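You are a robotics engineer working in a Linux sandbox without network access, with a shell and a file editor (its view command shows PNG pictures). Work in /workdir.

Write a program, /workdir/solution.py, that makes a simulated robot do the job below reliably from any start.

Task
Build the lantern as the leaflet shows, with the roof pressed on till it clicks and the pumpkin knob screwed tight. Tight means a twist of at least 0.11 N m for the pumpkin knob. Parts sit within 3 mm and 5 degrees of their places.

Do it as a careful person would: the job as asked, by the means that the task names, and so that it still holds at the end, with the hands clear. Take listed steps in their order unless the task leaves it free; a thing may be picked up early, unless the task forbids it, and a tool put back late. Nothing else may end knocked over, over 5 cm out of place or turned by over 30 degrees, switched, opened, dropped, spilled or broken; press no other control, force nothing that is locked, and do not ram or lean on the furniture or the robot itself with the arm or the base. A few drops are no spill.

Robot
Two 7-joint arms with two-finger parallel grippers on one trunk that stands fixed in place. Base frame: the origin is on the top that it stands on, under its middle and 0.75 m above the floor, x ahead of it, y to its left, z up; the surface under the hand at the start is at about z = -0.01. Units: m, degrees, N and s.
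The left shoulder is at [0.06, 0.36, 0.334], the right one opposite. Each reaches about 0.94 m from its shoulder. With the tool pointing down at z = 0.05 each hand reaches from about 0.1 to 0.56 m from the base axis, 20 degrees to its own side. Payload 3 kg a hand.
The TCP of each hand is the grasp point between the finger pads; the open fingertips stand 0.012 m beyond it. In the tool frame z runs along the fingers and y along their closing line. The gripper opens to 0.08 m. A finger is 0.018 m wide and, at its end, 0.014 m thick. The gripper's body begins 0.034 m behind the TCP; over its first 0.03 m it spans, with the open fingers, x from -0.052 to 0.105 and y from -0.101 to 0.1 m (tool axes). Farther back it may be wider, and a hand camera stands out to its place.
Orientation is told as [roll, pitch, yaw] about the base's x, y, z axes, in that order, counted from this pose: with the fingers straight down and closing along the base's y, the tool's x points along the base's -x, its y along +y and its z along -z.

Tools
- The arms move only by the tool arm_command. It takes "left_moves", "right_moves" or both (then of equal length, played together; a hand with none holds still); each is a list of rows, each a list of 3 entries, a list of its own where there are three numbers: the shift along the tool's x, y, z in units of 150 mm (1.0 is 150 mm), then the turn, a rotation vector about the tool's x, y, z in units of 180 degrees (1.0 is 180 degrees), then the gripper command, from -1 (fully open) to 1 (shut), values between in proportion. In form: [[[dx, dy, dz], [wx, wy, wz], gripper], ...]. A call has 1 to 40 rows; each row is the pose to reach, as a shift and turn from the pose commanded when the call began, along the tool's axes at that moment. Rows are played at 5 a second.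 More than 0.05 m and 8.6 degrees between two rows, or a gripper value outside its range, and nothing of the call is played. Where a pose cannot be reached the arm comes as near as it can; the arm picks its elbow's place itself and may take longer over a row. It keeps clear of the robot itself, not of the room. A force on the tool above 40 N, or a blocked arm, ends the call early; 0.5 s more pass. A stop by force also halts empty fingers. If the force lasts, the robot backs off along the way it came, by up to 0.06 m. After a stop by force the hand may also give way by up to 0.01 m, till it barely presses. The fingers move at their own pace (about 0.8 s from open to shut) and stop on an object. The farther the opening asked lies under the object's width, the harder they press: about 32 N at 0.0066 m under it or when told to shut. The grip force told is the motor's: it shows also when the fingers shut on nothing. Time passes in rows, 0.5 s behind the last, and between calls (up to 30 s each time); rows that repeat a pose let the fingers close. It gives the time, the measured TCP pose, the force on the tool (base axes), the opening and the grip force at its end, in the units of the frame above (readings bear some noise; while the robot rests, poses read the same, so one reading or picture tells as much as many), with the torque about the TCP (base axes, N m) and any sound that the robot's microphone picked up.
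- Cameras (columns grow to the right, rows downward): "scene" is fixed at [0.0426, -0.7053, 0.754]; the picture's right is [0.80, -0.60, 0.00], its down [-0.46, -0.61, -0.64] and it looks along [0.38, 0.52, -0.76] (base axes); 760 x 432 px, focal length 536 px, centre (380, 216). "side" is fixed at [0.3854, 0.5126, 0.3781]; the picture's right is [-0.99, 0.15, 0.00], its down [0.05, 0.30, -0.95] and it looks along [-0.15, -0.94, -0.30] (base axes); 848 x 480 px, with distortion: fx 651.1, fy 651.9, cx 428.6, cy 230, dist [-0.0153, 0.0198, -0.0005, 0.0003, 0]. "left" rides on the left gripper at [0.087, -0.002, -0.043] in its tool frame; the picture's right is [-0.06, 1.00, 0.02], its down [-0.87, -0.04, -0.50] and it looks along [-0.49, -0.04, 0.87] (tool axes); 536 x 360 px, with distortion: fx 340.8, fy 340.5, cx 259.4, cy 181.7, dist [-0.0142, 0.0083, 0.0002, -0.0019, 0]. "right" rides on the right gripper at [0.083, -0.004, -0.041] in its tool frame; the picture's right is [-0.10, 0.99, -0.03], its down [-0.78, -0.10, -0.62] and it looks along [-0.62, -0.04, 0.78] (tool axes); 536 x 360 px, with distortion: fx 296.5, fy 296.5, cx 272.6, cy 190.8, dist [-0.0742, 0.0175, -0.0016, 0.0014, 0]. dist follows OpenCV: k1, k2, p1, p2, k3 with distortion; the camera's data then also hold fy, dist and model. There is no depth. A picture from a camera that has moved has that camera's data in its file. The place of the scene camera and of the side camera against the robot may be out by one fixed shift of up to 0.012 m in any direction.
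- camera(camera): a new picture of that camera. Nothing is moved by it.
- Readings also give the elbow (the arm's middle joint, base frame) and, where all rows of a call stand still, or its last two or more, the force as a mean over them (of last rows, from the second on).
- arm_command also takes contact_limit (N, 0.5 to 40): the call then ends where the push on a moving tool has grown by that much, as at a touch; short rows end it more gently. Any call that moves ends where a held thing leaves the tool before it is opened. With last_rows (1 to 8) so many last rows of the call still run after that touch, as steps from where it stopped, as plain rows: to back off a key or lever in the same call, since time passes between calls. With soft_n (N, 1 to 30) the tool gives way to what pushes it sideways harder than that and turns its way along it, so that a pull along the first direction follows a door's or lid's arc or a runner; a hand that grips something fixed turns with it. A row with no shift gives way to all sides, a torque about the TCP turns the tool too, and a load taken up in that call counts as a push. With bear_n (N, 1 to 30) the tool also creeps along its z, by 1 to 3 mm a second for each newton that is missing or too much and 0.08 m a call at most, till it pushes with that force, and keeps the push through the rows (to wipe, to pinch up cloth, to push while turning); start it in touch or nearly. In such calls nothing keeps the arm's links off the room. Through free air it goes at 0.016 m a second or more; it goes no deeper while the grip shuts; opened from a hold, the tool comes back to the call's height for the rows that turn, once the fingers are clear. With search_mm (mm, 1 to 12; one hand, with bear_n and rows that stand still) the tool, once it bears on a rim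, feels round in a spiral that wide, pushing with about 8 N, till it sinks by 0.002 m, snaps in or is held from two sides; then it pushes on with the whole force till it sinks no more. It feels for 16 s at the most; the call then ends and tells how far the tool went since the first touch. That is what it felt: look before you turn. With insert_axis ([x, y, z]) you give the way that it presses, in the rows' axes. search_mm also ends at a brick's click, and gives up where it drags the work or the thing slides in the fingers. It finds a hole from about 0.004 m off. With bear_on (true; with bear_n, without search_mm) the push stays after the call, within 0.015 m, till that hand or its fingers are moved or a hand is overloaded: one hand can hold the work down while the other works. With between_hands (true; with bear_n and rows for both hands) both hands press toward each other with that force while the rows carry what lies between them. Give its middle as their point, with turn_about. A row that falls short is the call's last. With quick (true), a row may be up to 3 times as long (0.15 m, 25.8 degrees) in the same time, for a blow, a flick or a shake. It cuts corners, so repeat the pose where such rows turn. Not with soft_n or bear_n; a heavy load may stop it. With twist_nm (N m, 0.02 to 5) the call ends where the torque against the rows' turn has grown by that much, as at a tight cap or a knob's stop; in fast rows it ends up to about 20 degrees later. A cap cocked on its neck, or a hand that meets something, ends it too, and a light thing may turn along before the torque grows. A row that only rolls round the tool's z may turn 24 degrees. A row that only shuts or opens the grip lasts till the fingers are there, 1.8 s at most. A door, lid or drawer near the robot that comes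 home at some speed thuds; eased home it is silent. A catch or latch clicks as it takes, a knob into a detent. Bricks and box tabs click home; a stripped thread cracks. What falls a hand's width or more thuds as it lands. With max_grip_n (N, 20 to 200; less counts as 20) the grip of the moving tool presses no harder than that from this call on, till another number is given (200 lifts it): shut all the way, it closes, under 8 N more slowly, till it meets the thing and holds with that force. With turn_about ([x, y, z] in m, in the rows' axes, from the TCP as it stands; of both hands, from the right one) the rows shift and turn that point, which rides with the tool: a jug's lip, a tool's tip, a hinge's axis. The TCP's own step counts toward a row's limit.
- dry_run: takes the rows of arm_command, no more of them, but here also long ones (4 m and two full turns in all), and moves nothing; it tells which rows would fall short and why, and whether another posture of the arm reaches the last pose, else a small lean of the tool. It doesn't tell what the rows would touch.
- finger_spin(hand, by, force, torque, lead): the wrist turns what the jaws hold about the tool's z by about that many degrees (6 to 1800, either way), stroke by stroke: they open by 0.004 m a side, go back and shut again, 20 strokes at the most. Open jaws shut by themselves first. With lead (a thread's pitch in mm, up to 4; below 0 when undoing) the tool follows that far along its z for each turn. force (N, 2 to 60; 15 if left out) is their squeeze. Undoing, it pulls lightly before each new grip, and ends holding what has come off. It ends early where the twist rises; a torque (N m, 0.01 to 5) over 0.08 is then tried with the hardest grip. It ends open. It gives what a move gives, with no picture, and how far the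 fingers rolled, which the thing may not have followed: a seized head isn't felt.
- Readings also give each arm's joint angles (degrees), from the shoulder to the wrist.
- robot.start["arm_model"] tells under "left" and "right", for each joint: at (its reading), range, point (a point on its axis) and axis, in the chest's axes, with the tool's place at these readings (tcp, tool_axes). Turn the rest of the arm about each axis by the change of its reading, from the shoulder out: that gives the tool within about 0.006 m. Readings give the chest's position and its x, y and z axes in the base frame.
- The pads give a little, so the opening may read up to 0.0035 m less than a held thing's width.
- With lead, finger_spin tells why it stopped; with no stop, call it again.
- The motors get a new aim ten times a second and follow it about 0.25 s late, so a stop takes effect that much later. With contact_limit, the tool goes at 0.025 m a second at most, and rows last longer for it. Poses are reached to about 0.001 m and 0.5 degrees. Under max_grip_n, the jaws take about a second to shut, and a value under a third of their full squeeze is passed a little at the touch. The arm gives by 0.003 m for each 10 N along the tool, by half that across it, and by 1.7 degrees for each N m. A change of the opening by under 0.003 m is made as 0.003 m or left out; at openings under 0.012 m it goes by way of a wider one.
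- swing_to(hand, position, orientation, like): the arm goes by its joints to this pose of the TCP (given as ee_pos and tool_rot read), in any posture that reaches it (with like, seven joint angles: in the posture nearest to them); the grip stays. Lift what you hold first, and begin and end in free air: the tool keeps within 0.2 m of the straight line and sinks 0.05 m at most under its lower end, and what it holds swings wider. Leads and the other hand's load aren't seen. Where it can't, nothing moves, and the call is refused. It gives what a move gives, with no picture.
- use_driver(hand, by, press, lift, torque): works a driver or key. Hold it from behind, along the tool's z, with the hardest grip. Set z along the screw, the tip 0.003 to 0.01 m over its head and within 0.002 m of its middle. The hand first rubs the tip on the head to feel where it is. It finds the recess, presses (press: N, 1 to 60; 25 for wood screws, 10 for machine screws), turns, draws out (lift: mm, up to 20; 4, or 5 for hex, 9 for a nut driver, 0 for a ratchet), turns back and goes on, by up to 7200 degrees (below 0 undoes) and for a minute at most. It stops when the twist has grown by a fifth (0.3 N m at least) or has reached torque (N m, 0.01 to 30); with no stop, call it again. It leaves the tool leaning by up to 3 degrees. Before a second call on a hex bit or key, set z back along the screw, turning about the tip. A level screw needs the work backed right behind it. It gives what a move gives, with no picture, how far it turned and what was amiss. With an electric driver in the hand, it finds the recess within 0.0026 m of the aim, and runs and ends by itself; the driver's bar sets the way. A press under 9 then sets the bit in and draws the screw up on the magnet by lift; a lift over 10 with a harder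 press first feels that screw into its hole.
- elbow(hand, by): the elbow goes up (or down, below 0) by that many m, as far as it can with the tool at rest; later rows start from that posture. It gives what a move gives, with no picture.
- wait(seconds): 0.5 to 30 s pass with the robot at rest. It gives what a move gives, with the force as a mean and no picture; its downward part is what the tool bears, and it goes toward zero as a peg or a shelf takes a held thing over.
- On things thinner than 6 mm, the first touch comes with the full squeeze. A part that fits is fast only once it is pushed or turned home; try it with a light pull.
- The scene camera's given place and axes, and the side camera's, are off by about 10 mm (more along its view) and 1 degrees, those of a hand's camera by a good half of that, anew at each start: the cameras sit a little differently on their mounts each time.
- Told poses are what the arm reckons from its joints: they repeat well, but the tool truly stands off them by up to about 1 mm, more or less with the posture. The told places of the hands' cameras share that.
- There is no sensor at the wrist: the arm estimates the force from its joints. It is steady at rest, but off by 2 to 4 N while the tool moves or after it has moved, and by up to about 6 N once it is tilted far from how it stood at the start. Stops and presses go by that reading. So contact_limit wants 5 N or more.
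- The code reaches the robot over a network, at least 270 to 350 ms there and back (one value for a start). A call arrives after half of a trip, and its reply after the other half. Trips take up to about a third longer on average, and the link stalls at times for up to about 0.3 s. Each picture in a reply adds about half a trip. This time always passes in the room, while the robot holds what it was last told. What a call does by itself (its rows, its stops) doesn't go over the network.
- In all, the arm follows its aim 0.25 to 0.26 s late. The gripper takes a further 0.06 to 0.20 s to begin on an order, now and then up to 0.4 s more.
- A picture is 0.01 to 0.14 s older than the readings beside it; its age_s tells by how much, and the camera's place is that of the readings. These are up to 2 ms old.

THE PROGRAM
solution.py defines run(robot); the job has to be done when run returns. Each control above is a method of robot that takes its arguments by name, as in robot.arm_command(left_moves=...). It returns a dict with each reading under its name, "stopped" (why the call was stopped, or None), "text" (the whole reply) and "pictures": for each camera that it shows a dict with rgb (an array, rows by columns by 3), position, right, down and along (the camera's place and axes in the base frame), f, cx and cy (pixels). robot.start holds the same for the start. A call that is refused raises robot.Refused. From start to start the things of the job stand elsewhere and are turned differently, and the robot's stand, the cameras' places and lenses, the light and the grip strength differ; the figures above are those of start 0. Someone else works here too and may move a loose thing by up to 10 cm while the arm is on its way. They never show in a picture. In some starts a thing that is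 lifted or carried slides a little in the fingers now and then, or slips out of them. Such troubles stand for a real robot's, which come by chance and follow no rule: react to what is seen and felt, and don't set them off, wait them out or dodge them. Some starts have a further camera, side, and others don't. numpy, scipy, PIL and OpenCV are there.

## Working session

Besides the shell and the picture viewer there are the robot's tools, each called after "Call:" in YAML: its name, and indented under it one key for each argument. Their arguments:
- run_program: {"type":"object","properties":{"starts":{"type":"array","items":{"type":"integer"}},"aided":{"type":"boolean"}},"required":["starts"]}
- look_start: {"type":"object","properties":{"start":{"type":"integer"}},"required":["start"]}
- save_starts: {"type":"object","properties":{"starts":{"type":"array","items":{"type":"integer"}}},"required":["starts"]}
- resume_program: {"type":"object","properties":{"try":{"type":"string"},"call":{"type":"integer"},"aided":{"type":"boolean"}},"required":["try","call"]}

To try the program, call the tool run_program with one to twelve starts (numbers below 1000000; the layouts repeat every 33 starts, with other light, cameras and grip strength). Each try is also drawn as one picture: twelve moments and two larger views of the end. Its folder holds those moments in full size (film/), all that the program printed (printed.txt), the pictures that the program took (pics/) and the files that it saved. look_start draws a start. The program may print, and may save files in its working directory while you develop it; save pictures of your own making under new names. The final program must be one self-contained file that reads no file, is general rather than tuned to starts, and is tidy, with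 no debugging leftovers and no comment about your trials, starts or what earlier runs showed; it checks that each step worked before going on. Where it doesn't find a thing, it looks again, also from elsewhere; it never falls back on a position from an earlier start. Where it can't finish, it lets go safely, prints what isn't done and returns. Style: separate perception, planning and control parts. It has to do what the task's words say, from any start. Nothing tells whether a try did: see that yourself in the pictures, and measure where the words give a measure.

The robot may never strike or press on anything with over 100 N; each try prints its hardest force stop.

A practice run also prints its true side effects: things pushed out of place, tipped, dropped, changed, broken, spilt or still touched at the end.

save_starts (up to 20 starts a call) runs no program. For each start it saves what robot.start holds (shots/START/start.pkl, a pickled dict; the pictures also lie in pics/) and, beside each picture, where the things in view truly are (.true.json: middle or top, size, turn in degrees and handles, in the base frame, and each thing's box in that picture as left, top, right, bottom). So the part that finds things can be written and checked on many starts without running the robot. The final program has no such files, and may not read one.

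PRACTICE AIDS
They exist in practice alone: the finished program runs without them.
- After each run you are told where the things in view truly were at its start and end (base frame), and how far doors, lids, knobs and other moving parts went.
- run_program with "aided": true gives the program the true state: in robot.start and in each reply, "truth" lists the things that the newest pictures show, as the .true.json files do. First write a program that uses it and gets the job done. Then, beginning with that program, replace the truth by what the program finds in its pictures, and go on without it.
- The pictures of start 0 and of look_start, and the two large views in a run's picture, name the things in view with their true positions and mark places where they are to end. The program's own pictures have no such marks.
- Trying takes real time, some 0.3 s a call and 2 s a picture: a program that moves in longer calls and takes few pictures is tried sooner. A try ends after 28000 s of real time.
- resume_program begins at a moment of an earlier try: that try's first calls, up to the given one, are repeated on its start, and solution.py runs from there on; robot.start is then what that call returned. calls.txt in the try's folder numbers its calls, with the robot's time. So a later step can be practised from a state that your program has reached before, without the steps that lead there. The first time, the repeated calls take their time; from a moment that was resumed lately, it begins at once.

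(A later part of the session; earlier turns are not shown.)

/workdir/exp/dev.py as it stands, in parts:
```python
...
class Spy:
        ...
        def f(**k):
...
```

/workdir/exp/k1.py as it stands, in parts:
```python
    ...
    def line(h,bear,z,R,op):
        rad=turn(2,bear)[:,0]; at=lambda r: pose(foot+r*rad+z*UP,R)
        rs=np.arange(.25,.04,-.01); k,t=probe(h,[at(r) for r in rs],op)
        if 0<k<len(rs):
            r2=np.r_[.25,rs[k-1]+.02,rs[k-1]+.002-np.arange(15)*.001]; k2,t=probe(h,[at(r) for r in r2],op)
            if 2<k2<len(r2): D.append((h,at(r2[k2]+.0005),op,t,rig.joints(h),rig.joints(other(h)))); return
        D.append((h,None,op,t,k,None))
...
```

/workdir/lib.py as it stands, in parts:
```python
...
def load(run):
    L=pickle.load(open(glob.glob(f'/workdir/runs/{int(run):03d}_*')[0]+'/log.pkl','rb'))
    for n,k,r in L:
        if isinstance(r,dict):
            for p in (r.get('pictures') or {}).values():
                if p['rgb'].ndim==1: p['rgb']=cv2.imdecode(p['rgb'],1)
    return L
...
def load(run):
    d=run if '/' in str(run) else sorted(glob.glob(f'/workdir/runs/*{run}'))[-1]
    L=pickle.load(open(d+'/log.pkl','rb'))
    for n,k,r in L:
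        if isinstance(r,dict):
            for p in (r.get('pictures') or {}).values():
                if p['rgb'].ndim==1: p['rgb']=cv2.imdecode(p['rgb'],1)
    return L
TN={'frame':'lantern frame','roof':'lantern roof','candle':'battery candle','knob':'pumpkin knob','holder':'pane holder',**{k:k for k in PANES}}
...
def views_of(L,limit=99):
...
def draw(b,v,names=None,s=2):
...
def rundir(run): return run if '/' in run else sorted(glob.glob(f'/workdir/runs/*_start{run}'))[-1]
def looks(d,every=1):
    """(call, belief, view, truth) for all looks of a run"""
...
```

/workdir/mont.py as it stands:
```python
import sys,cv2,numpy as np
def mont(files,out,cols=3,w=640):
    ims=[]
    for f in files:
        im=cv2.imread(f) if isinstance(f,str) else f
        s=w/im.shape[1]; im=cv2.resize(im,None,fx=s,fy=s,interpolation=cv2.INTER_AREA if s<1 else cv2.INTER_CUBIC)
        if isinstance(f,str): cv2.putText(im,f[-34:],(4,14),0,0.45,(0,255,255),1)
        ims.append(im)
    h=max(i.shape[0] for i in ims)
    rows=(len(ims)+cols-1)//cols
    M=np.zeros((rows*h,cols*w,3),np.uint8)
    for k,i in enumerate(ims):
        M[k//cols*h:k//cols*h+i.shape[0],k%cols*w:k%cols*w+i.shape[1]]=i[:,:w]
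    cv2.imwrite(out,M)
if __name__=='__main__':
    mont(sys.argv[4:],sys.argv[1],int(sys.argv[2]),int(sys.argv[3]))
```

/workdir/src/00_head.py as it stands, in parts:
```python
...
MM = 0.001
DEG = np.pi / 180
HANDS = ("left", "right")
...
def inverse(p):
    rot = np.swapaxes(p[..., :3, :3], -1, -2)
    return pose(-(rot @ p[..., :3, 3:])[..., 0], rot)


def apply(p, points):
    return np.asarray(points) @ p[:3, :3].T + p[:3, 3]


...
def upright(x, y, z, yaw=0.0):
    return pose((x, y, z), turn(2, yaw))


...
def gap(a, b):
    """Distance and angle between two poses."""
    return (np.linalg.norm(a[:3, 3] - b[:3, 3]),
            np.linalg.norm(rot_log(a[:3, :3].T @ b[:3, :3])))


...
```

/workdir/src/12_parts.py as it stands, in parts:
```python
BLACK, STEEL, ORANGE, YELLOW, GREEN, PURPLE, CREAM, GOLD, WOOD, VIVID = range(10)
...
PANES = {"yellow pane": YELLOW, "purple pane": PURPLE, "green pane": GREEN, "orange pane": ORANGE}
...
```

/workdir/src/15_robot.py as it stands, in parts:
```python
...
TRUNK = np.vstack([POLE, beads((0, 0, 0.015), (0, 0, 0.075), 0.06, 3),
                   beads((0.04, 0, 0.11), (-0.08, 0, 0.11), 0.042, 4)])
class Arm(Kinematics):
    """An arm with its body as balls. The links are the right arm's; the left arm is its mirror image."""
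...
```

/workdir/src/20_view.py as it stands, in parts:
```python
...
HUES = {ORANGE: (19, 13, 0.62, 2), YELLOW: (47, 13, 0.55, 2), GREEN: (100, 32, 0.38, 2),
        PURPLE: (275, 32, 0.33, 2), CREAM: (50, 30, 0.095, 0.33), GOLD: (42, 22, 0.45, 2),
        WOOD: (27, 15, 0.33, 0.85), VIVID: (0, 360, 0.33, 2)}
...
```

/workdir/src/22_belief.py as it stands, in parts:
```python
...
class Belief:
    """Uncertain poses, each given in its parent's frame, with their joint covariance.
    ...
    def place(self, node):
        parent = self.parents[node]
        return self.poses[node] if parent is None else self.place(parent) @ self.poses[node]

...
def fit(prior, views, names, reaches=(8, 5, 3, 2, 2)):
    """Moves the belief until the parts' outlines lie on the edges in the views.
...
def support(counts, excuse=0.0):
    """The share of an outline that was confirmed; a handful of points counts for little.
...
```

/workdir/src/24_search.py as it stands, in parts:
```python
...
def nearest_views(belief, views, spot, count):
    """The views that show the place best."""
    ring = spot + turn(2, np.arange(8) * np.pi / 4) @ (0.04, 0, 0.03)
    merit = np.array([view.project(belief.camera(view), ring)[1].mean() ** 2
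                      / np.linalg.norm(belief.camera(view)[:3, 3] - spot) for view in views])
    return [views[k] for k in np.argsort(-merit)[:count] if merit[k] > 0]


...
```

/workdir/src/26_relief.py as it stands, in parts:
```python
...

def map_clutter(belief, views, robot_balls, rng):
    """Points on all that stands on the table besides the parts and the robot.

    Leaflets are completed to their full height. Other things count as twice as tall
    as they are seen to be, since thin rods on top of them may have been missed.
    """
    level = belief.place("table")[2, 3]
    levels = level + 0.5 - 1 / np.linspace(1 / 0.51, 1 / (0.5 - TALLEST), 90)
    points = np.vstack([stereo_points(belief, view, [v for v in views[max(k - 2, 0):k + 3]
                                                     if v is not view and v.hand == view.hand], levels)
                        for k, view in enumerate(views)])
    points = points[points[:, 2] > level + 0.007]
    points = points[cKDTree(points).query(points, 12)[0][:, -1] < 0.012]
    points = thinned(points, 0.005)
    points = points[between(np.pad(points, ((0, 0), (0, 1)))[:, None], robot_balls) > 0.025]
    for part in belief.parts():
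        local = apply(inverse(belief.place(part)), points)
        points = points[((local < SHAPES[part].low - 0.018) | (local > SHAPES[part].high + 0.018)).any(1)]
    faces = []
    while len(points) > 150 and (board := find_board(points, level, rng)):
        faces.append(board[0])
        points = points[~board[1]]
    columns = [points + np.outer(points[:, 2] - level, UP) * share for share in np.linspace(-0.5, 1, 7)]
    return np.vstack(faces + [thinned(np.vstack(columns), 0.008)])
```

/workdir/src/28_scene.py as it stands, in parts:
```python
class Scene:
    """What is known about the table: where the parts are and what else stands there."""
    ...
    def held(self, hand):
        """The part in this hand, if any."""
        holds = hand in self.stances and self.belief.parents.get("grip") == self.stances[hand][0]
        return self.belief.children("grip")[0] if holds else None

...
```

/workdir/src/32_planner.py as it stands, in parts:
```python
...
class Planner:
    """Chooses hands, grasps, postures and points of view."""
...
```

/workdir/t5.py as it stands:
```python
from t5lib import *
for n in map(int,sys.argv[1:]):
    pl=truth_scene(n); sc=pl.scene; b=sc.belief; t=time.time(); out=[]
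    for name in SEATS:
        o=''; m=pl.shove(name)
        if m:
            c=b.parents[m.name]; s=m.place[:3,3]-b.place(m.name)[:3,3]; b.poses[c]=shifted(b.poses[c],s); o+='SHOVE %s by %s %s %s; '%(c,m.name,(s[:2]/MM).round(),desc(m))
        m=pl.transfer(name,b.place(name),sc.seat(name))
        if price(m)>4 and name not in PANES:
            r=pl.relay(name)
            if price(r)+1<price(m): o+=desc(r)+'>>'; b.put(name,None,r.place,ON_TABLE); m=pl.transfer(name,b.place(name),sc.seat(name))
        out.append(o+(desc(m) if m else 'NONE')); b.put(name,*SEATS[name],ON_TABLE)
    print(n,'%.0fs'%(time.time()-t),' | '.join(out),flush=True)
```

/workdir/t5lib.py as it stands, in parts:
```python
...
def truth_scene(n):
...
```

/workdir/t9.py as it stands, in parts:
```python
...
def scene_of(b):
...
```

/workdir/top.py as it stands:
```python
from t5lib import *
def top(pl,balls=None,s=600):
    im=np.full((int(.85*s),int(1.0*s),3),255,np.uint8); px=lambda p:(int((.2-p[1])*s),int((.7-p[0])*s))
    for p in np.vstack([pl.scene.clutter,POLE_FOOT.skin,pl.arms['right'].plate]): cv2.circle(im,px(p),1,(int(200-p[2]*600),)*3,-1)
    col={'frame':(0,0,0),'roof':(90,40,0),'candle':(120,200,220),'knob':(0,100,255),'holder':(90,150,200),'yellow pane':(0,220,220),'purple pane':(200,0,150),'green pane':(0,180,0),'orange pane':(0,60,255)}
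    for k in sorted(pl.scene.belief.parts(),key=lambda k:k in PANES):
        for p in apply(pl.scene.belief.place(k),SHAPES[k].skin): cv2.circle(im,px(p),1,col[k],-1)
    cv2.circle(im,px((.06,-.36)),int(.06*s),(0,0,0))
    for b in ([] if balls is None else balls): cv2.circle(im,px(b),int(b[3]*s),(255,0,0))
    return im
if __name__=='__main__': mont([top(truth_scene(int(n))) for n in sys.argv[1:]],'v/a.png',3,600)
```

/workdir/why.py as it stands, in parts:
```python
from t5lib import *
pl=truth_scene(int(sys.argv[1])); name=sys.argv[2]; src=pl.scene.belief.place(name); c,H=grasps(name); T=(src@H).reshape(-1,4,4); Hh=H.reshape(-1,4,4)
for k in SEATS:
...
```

View /workdir/v/a.png

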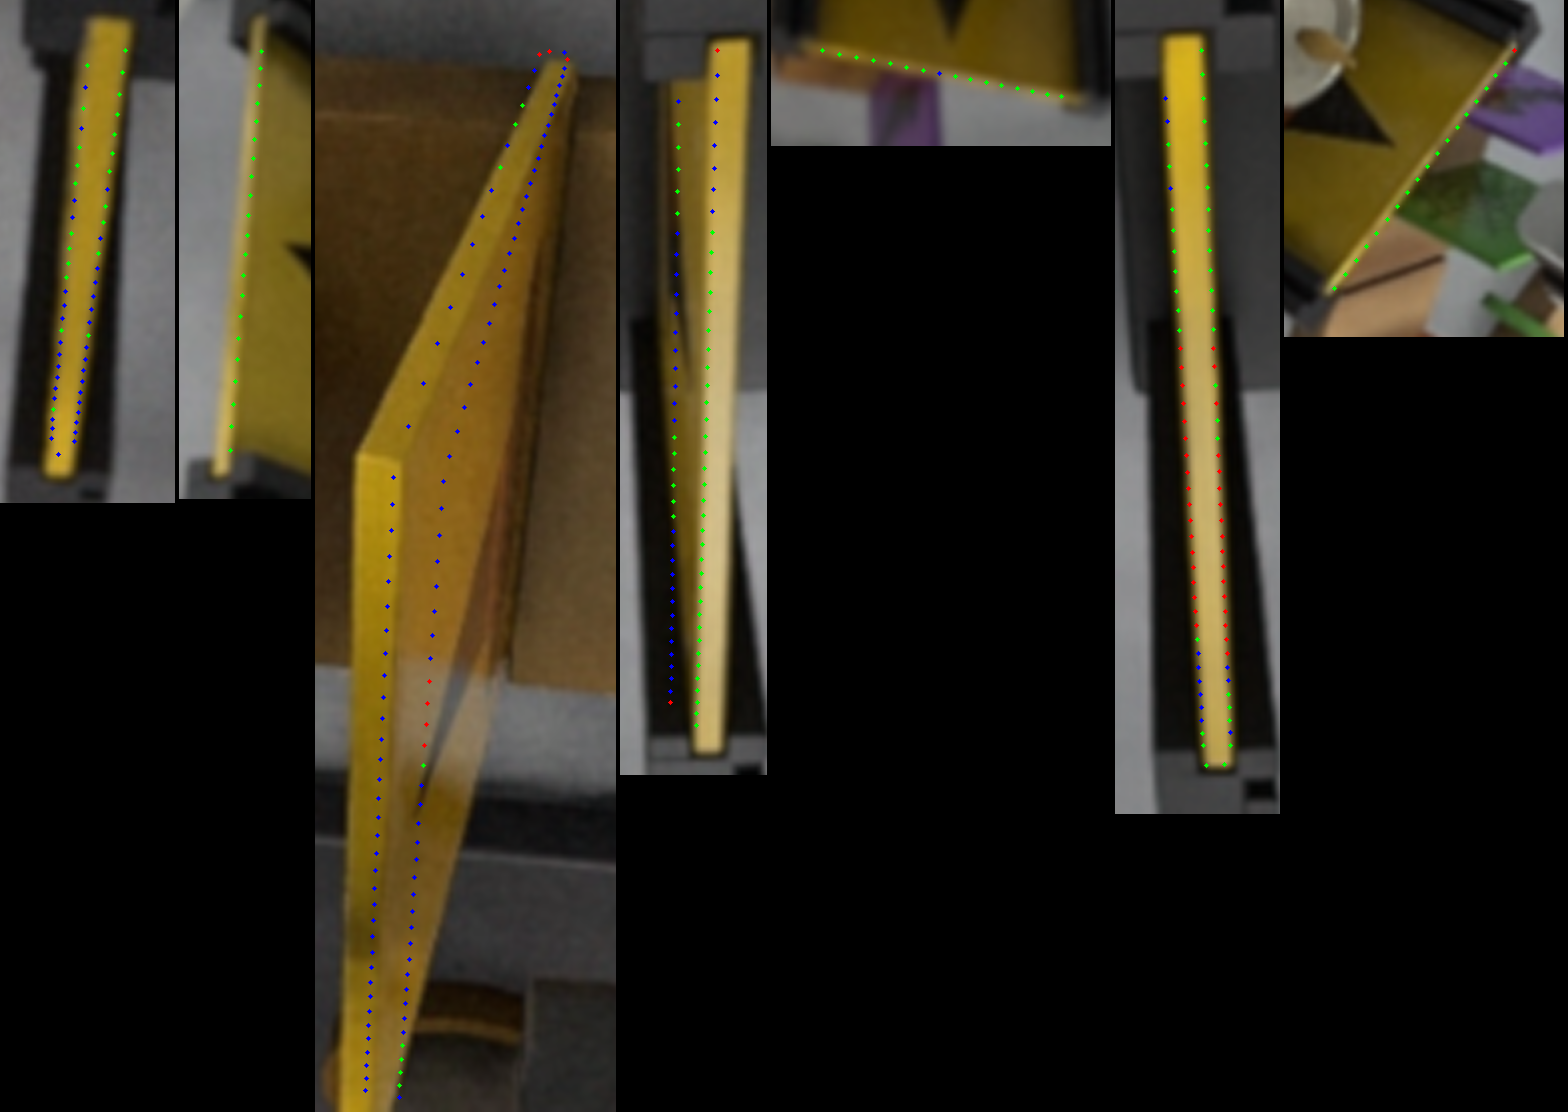

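```bash
cd /workdir && cat > t11.py <<'E'
import sys; A=sys.argv[1:]; sys.argv=sys.argv[:1]
from t9 import *
import lib
base=dict(HUES); R={}
variants={'old':{}, 'mid':{YELLOW:.42,ORANGE:.55,GREEN:.32,PURPLE:.28},'low':{YELLOW:.35,ORANGE:.48,GREEN:.26,PURPLE:.22}}
for s in A:
    G={}
    for k,b,v,t in looks(rundir(s)): G.setdefault(id(b),[]).append((k,b,v))
    prev=None
    for g in G.values():
        n,b,_=g[-1]; V=[v for _,_,v in g]; held=[p for p in PANES if b.parents[p]=='grip']
        x=held[0] if held else prev; kind='held' if held else 'seated'; prev=held[0] if held else None
        if not x or (held and n%3): continue
        for tag,var in variants.items():
            for c in (YELLOW,ORANGE,GREEN,PURPLE): HUES[c]=base[c][:2]+(var.get(c,base[c][2]),2)
            sc=scene_of(b); f,t=fit(sc.belief,V,[x,'frame'],(12,8,5,3,2,2))
            R.setdefault((x,kind,tag),[]).append((support(t[x]),(f.poses[x][2,3]/MM-14) if kind=='seated' else gap(f.place(x),b.place(x))[0]/MM))
pickle.dump(R,open(f'/tmp/R{A[0]}.pkl','wb'))
E
(python3 t11.py 0 3 4 6 9 & python3 t11.py 8 11 12 13; wait); python3 - <<'E'
import pickle,numpy as np
a,b=[pickle.load(open(f'/tmp/R{k}.pkl','rb')) for k in (0,8)]
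for k in sorted(a):
    r=np.array(a[k]+b.get(k,[])); print(k,len(r),'support mean %.2f min %.2f'%(r[:,0].mean(),r[:,0].min()),'err',np.sort(r[:,1]).round(1)[[0,1,len(r)//2,-2,-1]])
E
```

```text
('green pane', 'held', 'low') 14 support mean 0.82 min 0.73 err [0.1 0.1 0.2 0.5 0.6]
('green pane', 'held', 'mid') 14 support mean 0.83 min 0.75 err [0.1 0.1 0.2 0.4 0.6]
('green pane', 'held', 'old') 14 support mean 0.84 min 0.78 err [0.1 0.1 0.2 0.4 0.6]
('green pane', 'seated', 'low') 6 support mean 0.73 min 0.52 err [-0.3 -0.3 -0.2 -0.2  0.3]
('green pane', 'seated', 'mid') 6 support mean 0.74 min 0.49 err [-0.3 -0.2 -0.2 -0.1  0.3]
('green pane', 'seated', 'old') 6 support mean 0.75 min 0.42 err [-1.5 -0.3 -0.2 -0.2  0.3]
('orange pane', 'held', 'low') 12 support mean 0.83 min 0.73 err [0.1 0.1 0.1 0.2 0.3]
('orange pane', 'held', 'mid') 12 support mean 0.84 min 0.73 err [0.1 0.1 0.1 0.2 0.2]
('orange pane', 'held', 'old') 12 support mean 0.86 min 0.75 err [0.1 0.1 0.1 0.2 0.2]
('orange pane', 'seated', 'low') 6 support mean 0.70 min 0.53 err [-0.7 -0.4 -0.2 -0.1 -0. ]
('orange pane', 'seated', 'mid') 6 support mean 0.74 min 0.58 err [-1.  -0.7 -0.2 -0.2 -0.1]
('orange pane', 'seated', 'old') 6 support mean 0.78 min 0.66 err [-1.3 -0.8 -0.2 -0.2 -0.1]
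('purple pane', 'held', 'low') 17 support mean 0.84 min 0.63 err [0.1 0.1 0.2 0.4 0.4]
('purple pane', 'held', 'mid') 17 support mean 0.87 min 0.76 err [0.1 0.1 0.2 0.3 0.4]
('purple pane', 'held', 'old') 17 support mean 0.88 min 0.78 err [0.1 0.1 0.2 0.3 0.4]
('purple pane', 'seated', 'low') 8 support mean 0.71 min 0.48 err [-0.7 -0.6 -0.1  0.   0.1]
('purple pane', 'seated', 'mid') 8 support mean 0.74 min 0.46 err [-0.7 -0.6 -0.1  0.1  0.1]
('purple pane', 'seated', 'old') 8 support mean 0.76 min 0.55 err [-0.7 -0.7 -0.1  0.   0.1]
('yellow pane', 'held', 'low') 24 support mean 0.82 min 0.63 err [0.  0.1 0.2 0.3 0.3]
('yellow pane', 'held', 'mid') 24 support mean 0.84 min 0.65 err [0.  0.  0.1 0.3 0.3]
('yellow pane', 'held', 'old') 24 support mean 0.86 min 0.76 err [0.1 0.1 0.1 0.3 0.3]
('yellow pane', 'seated', 'low') 10 support mean 0.66 min 0.40 err [-2.  -1.8  0.   0.2  0.6]
('yellow pane', 'seated', 'mid') 10 support mean 0.65 min 0.38 err [-2.  -1.8 -0.   0.2  0.5]
('yellow pane', 'seated', 'old') 10 support mean 0.65 min 0.50 err [-2.8 -2.5 -0.6  0.1  0.2]
```

```bash
cd /workdir && cat >> t5lib.py <<'E'
def state_scene(s,k=-1):
    d=rundir(str(s)); F,S=pickle.load(open(d+'/fits.pkl','rb')); st=S[k][2]; sc=Scene(); sc.belief=Belief(st['poses'],st['parents'],st['cov']); sc.stances,sc.clutter,sc.homes=st['stances'],st['clutter'],st['homes']
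    sc.serial=itertools.count(10000); S0=pickle.load(open(d+'/log.pkl','rb'))[0][2]
    return Planner({h:Arm(h,S0) for h in HANDS},sc)
def any_scene(a): return state_scene(a[1:],0 if a[0]=='f' else -1) if a[0] in 'sf' else truth_scene(int(a))
E
sed -i 's/truth_scene(int(sys.argv\[1\]))/any_scene(sys.argv[1])/' why.py; sed -i 's/truth_scene(int(n))/any_scene(n)/' top.py; sed -i 's/for n in map(int,sys.argv\[1:\]):/for n in sys.argv[1:]:/; s/pl=truth_scene(n)/pl=any_scene(n)/' t5.py
python3 why.py s10 candle; python3 why.py 10 candle; python3 why.py s12 'green pane';  python3 why.py s12 'green pane' s; python3 top.py s10 10 s12 12 14 16
```

```text
left 0 0
right 0 0
left 69 56
right 69 56
   tilt 60 yaw 118 room 27.6 [40. 40. 32.] arm 40.0 [ 40. 210. 146. 101.] [  46.   92.  -63. -154.   68.   61.  -58.]
   tilt 60 yaw 118 room 27.6 [40. 40. 36.] arm 40.0 [ 40. 209. 150. 102.] [  45.   92.  -63. -154.   67.   62.  -58.]
   tilt 60 yaw 133 room 27.6 [40. 40. 31.] arm 40.0 [ 40. 204. 143. 104.] [  56.   93.  -62. -154.   66.   65.  -62.]
   tilt 60 yaw 103 room 27.6 [40. 40. 25.] arm 40.0 [ 40. 206. 147. 101.] [  36.   92.  -64. -154.   69.   58.  -54.]
left 7 3
   tilt 30 yaw -123 room 4.3 [40. 14. 16.] arm 40.0 [ 40.  52.  61. 389.] [ -52.   51.  -26.  -96.   -8.  165. -116.]
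   tilt 20 yaw -122 room 5.8 [40. 19.  3.] arm 40.0 [ 40.  97.  95. 378.] [-23.  86. -73. -86.  83. 127. 194.]
   tilt 20 yaw -122 room 3.2 [40. 15.  1.] arm 40.0 [ 40.  96.  91. 380.] [-23.  88. -75. -86.  86. 125. 194.]
   tilt 30 yaw -123 room -0.7 [40. 11. 10.] arm 40.0 [ 40.  49.  56. 391.] [ -52.   52.  -26.  -96.   -8.  165. -116.]
right 10 3
   tilt 30 yaw -123 room 4.3 [40. 14. 16.] arm 40.0 [ 40. 217. 109. 102.] [  49.   27.  -19. -152.  162.  209. -190.]
   tilt 20 yaw -122 room 5.8 [40. 19.  3.] arm 40.0 [ 40. 218.  95.  89.] [  50.   19.  -23. -157.  162.  201. -194.]
   tilt 20 yaw -122 room 3.2 [40. 15.  1.] arm 40.0 [ 40. 218.  91.  89.] [  49.   20.  -23. -157.  162.  200. -194.]
   tilt -20 yaw 58 room 1.8 [40.  8.  1.] arm 40.0 [ 40. 190.  91.  42.] [  84.   38.  -75. -163. -130.  206.  -98.]
left 162 143
   tilt 0 yaw -130 room 19.0 [40. 38. 27.] arm 40.0 [ 40. 104. 112. 370.] [-19.  82. -77. -91.  82. 103. 202.]
   tilt 0 yaw 50 room 19.0 [40. 38. 27.] arm 40.0 [ 40. 104. 112. 370.] [-19.  82. -77. -91.  82. 103.  22.]
   tilt 0 yaw 50 room 19.0 [40. 38. 27.] arm 40.0 [ 40. 131. 134. 361.] [-17.  73. -70. -95.  74. 111.  24.]
   tilt 0 yaw -130 room 19.0 [40. 38. 27.] arm 40.0 [ 40.  69.  92. 382.] [ -77.   39.    7. -101.   -7.  140. -116.]
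right 160 141
   tilt 0 yaw -130 room 19.0 [40. 38. 27.] arm 40.0 [ 40. 217. 104.  79.] [  -6.    9.   33. -158.  162.  195. -186.]
   tilt 0 yaw 50 room 19.0 [40. 38. 27.] arm 40.0 [ 40. 245. 104.  43.] [  76.   14.  -71. -163. -132.  198.  -90.]
   tilt 0 yaw 50 room 19.0 [40. 38. 27.] arm 40.0 [ 40. 236. 102.  42.] [  83.   22.  -74. -161. -119.  205.  -98.]
   tilt 0 yaw -130 room 19.0 [40. 38. 27.] arm 40.0 [ 40. 212. 131. 110.] [   2.   11.   27. -153.  162.  197. -184.]
```

View /workdir/v/a.png

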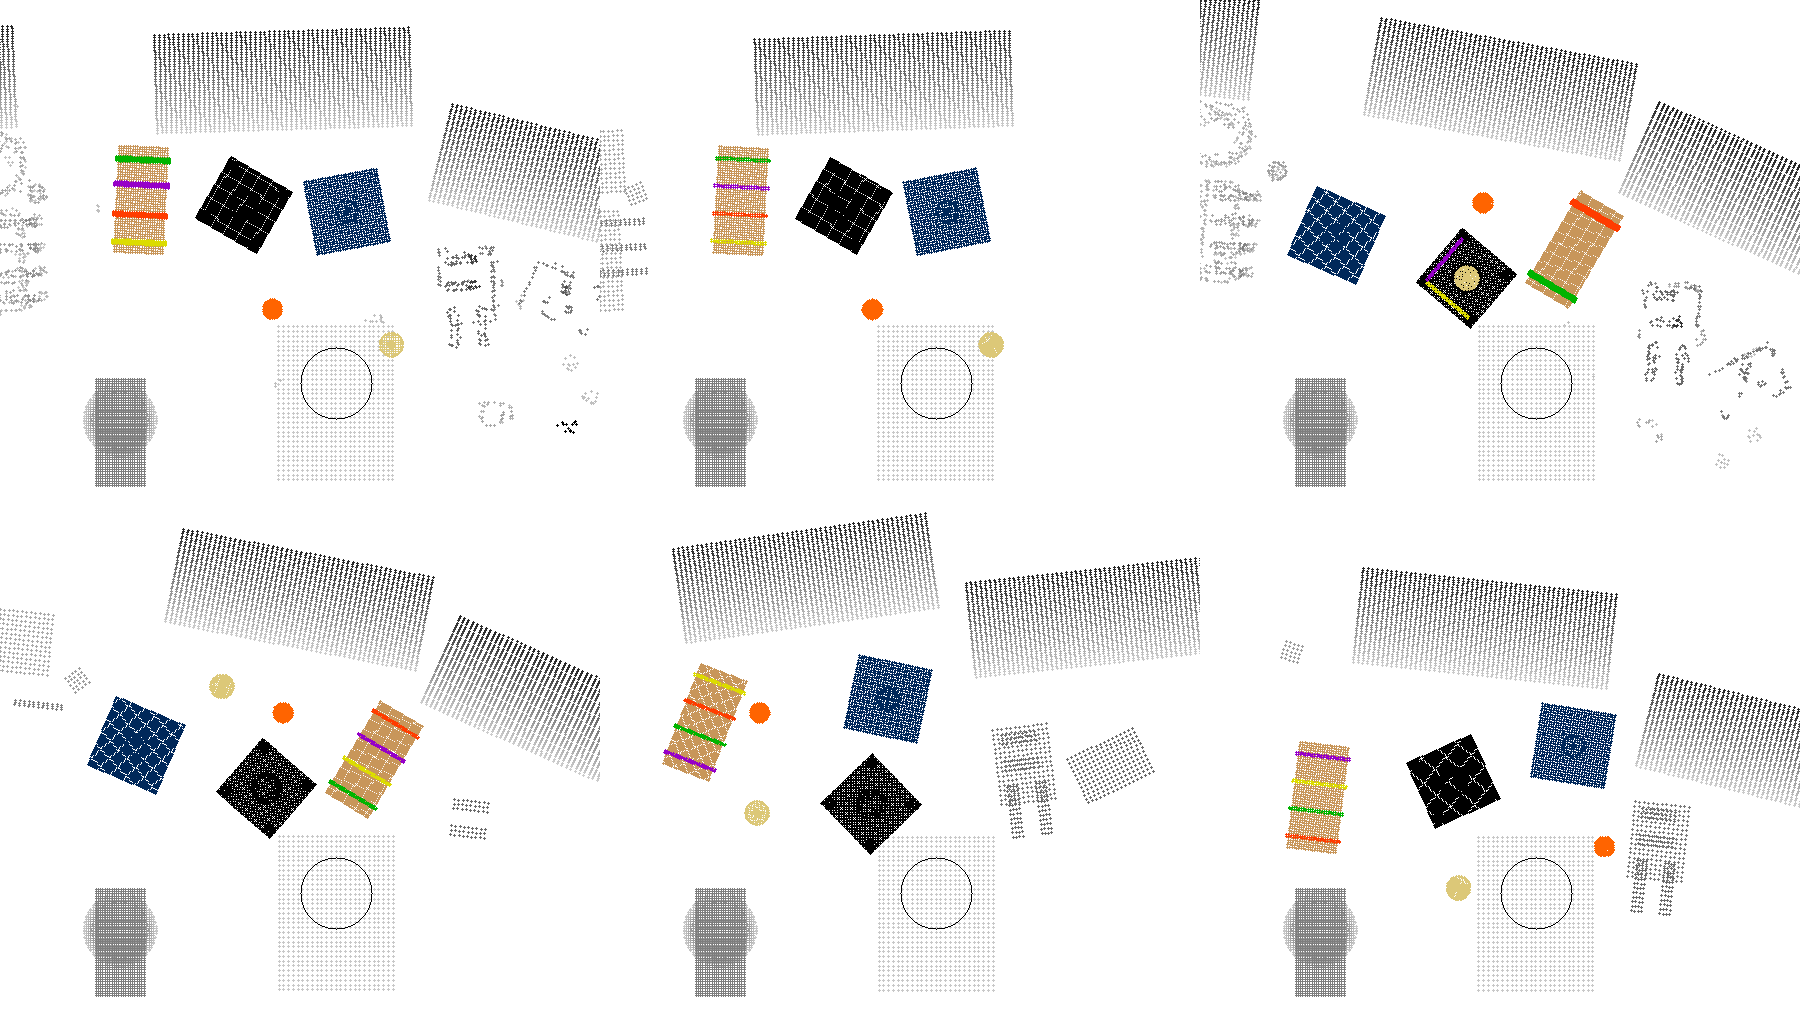

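```bash
cd /workdir && cat > t12.py <<'E'
from t5lib import *
s=sys.argv[1]; L=load(rundir(s)); rig,sc,V,T=views_of(L,24); pl=state_scene(s,0); spot=np.array(eval(sys.argv[2])); ims=[]
for v in nearest_views(sc.belief,V,spot,4):
    im=draw(sc.belief,v,['x'][:0]); ims.append(im)
mont(ims,'v/a.png',2,900)
for t in T.values():
    if t['name'] not in TN.values(): print({k:v for k,v in t.items() if k in('name','centre','size','yaw','foot_top_z')})
E
python3 t12.py 10 "(.13,-.55,0)"
```

```text
{'name': 'green spider leg', 'centre': [0.204, 0.16, 0.025], 'size': [0.078, 0.008, 0.062], 'yaw': -87.0, 'foot_top_z': [-0.008, 0.057]}
{'name': 'thumb knob', 'centre': [0.377, 0.14, 0.012], 'size': [0.028, 0.028, 0.039], 'yaw': 112.0, 'foot_top_z': [-0.008, 0.031]}
{'name': 'lantern leaflet', 'centre': [0.584, -0.275, 0.125], 'size': [0.42, 0.193, 0.265], 'yaw': -88.0, 'foot_top_z': [-0.008, 0.257]}
{'name': 'skeleton arm', 'centre': [0.268, -0.571, 0.088], 'size': [0.056, 0.015, 0.08], 'yaw': -87.0, 'foot_top_z': [0.046, 0.129]}
{'name': 'limb holder', 'centre': [0.224, -0.577, 0.027], 'size': [0.09, 0.125, 0.07], 'yaw': -87.0, 'foot_top_z': [-0.008, 0.062]}
{'name': 'skeleton leg', 'centre': [0.146, -0.557, 0.037], 'size': [0.016, 0.084, 0.079], 'yaw': -87.0, 'foot_top_z': [-0.005, 0.078]}
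{'name': 'skeleton leaflet', 'centre': [0.413, -0.747, 0.125], 'size': [0.42, 0.193, 0.265], 'yaw': -104.0, 'foot_top_z': [-0.008, 0.257]}
{'name': 'stone tomb', 'centre': [0.205, -0.735, 0.081], 'size': [0.12, 0.08, 0.178], 'yaw': -114.0, 'foot_top_z': [-0.008, 0.171]}
{'name': 'skull', 'centre': [0.011, -0.622, 0.015], 'size': [0.041, 0.044, 0.046], 'yaw': -129.0, 'foot_top_z': [-0.008, 0.038]}
{'name': 'vertebra', 'centre': [0.094, -0.751, -0.002], 'size': [0.021, 0.021, 0.011], 'yaw': -61.0, 'foot_top_z': [-0.008, 0.003]}
{'name': 'spider leaflet', 'centre': [0.58, 0.391, 0.125], 'size': [0.42, 0.193, 0.265], 'yaw': -87.0, 'foot_top_z': [-0.008, 0.257]}
{'name': 'spider body', 'centre': [0.342, 0.397, 0.017], 'size': [0.092, 0.092, 0.05], 'yaw': -42.0, 'foot_top_z': [-0.008, 0.043]}
```

View /workdir/v/a.png

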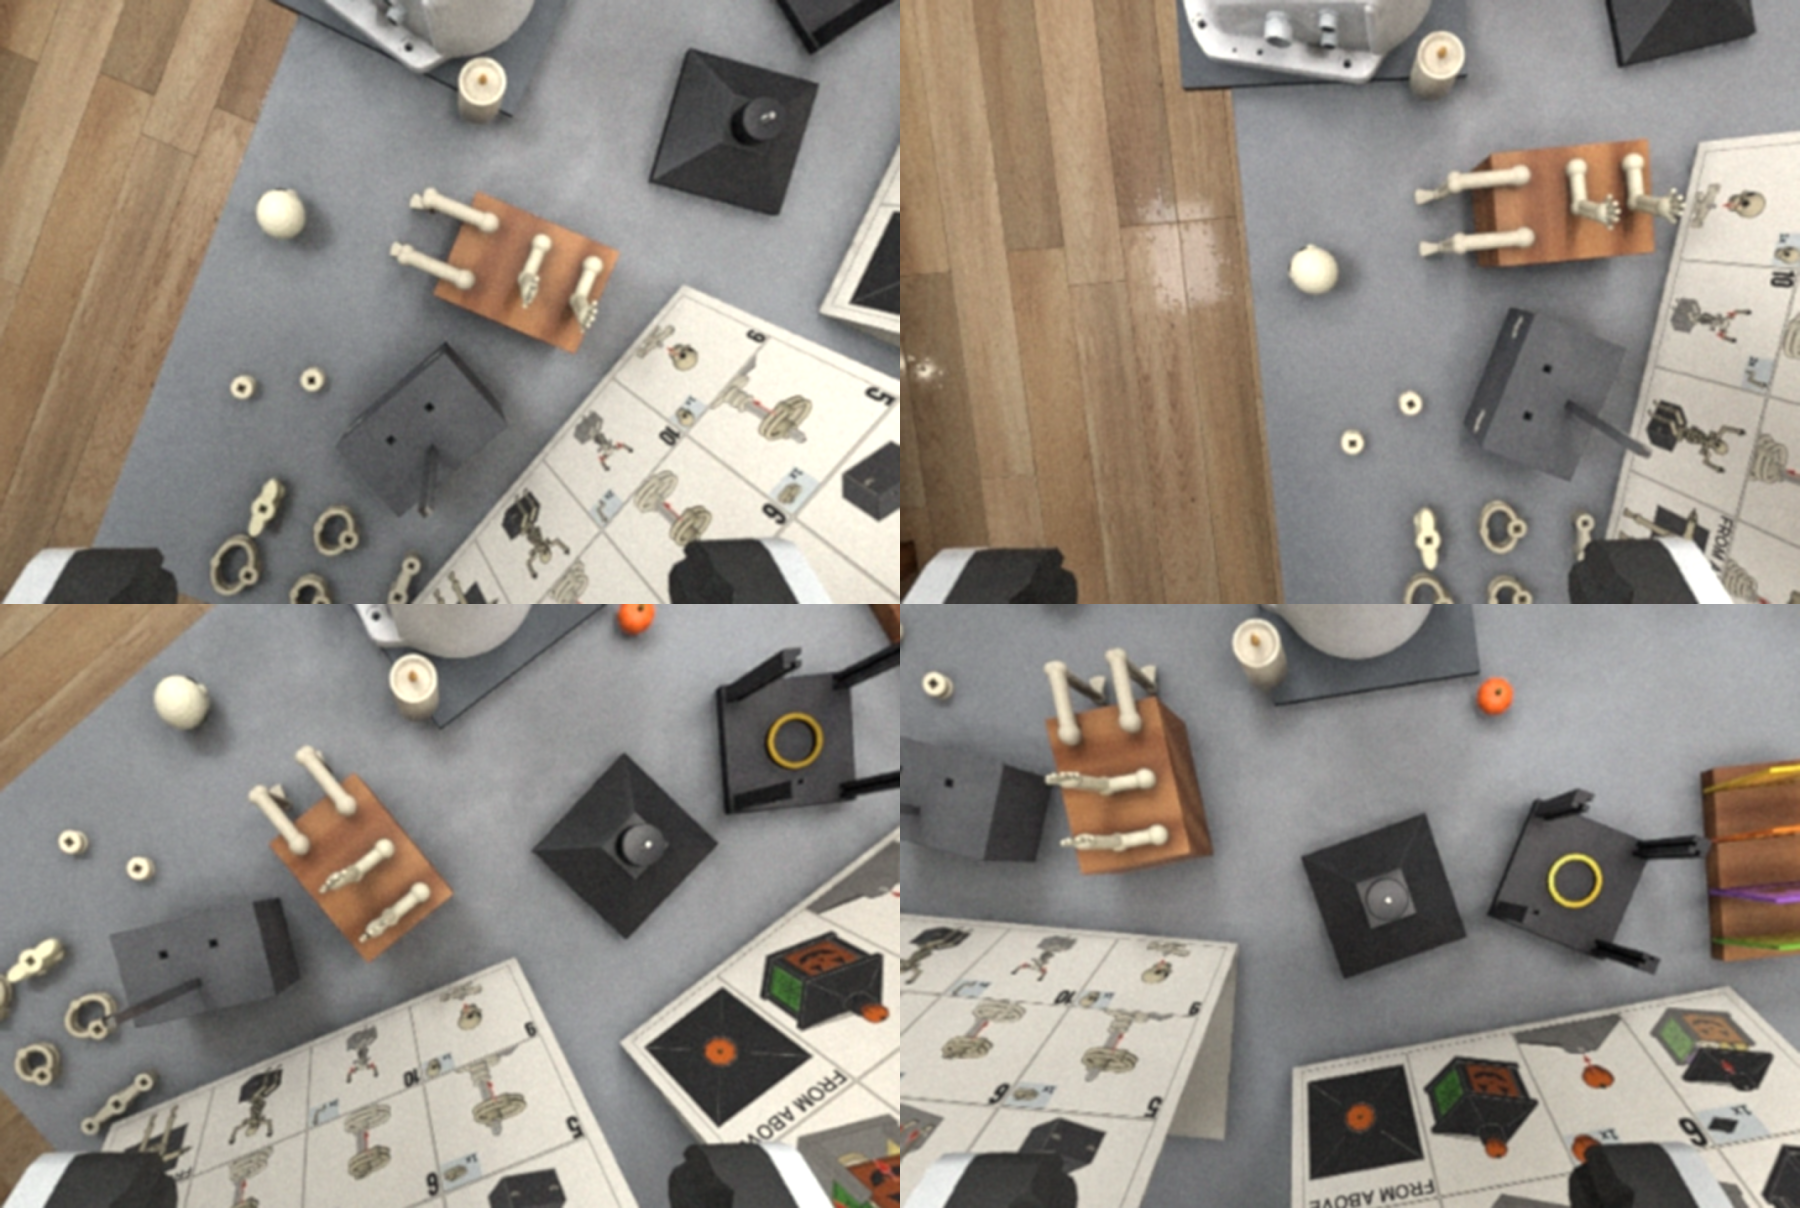

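```bash
cd /workdir && cat > t13.py <<'E'
from t5lib import *
import inspect
src=open('src/26_relief.py').read(); src=src[src.index('def map_clutter'):src.index('    columns = [')]+'    return points, np.vstack(faces)\n'; exec(src.replace('map_clutter','raw'))
ims=[]
for s in sys.argv[1:]:
    d=rundir(s); L=load(d); F,S=pickle.load(open(d+'/fits.pkl','rb')); f=[f for f in F if len(f[3])>2][-1]; rig,sc,V,T=views_of(L,len(f[3])); b=Belief(f[1],f[2])
    P,faces=raw(b,V,np.vstack([TRUNK]+[a.foot for a in rig.arms.values()]),np.random.default_rng(0)); pickle.dump((P,faces,T),open(f'/tmp/raw{s}.pkl','wb'))
    im=np.full((260,900,3),255,np.uint8)
    for k,(nm,ax) in enumerate((('limb holder',1),('stone tomb',1),('stone tomb',0))):
        t=T[nm]; Q=apply(inverse(upright(*t['centre'][:2],t['foot_top_z'][0],t['yaw']*DEG)),P); Q=Q[(abs(Q[:,0])<.07)&(abs(Q[:,1])<(.14 if k==0 else .06))]
        for p in Q: cv2.circle(im,(int(150+300*k+p[ax]*1000),int(250-p[2]*1000)),2,(0,0,0),-1)
    for z in (70,86,137,178): cv2.line(im,(0,250-z),(900,250-z),(0,0,255))
    cv2.putText(im,s,(3,20),0,.7,(0,0,0)); ims.append(im)
mont(ims,'v/a.png',2,900)
E
python3 t13.py 10 12 0 3 4 6 8 9
```

```text
(no output)
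```

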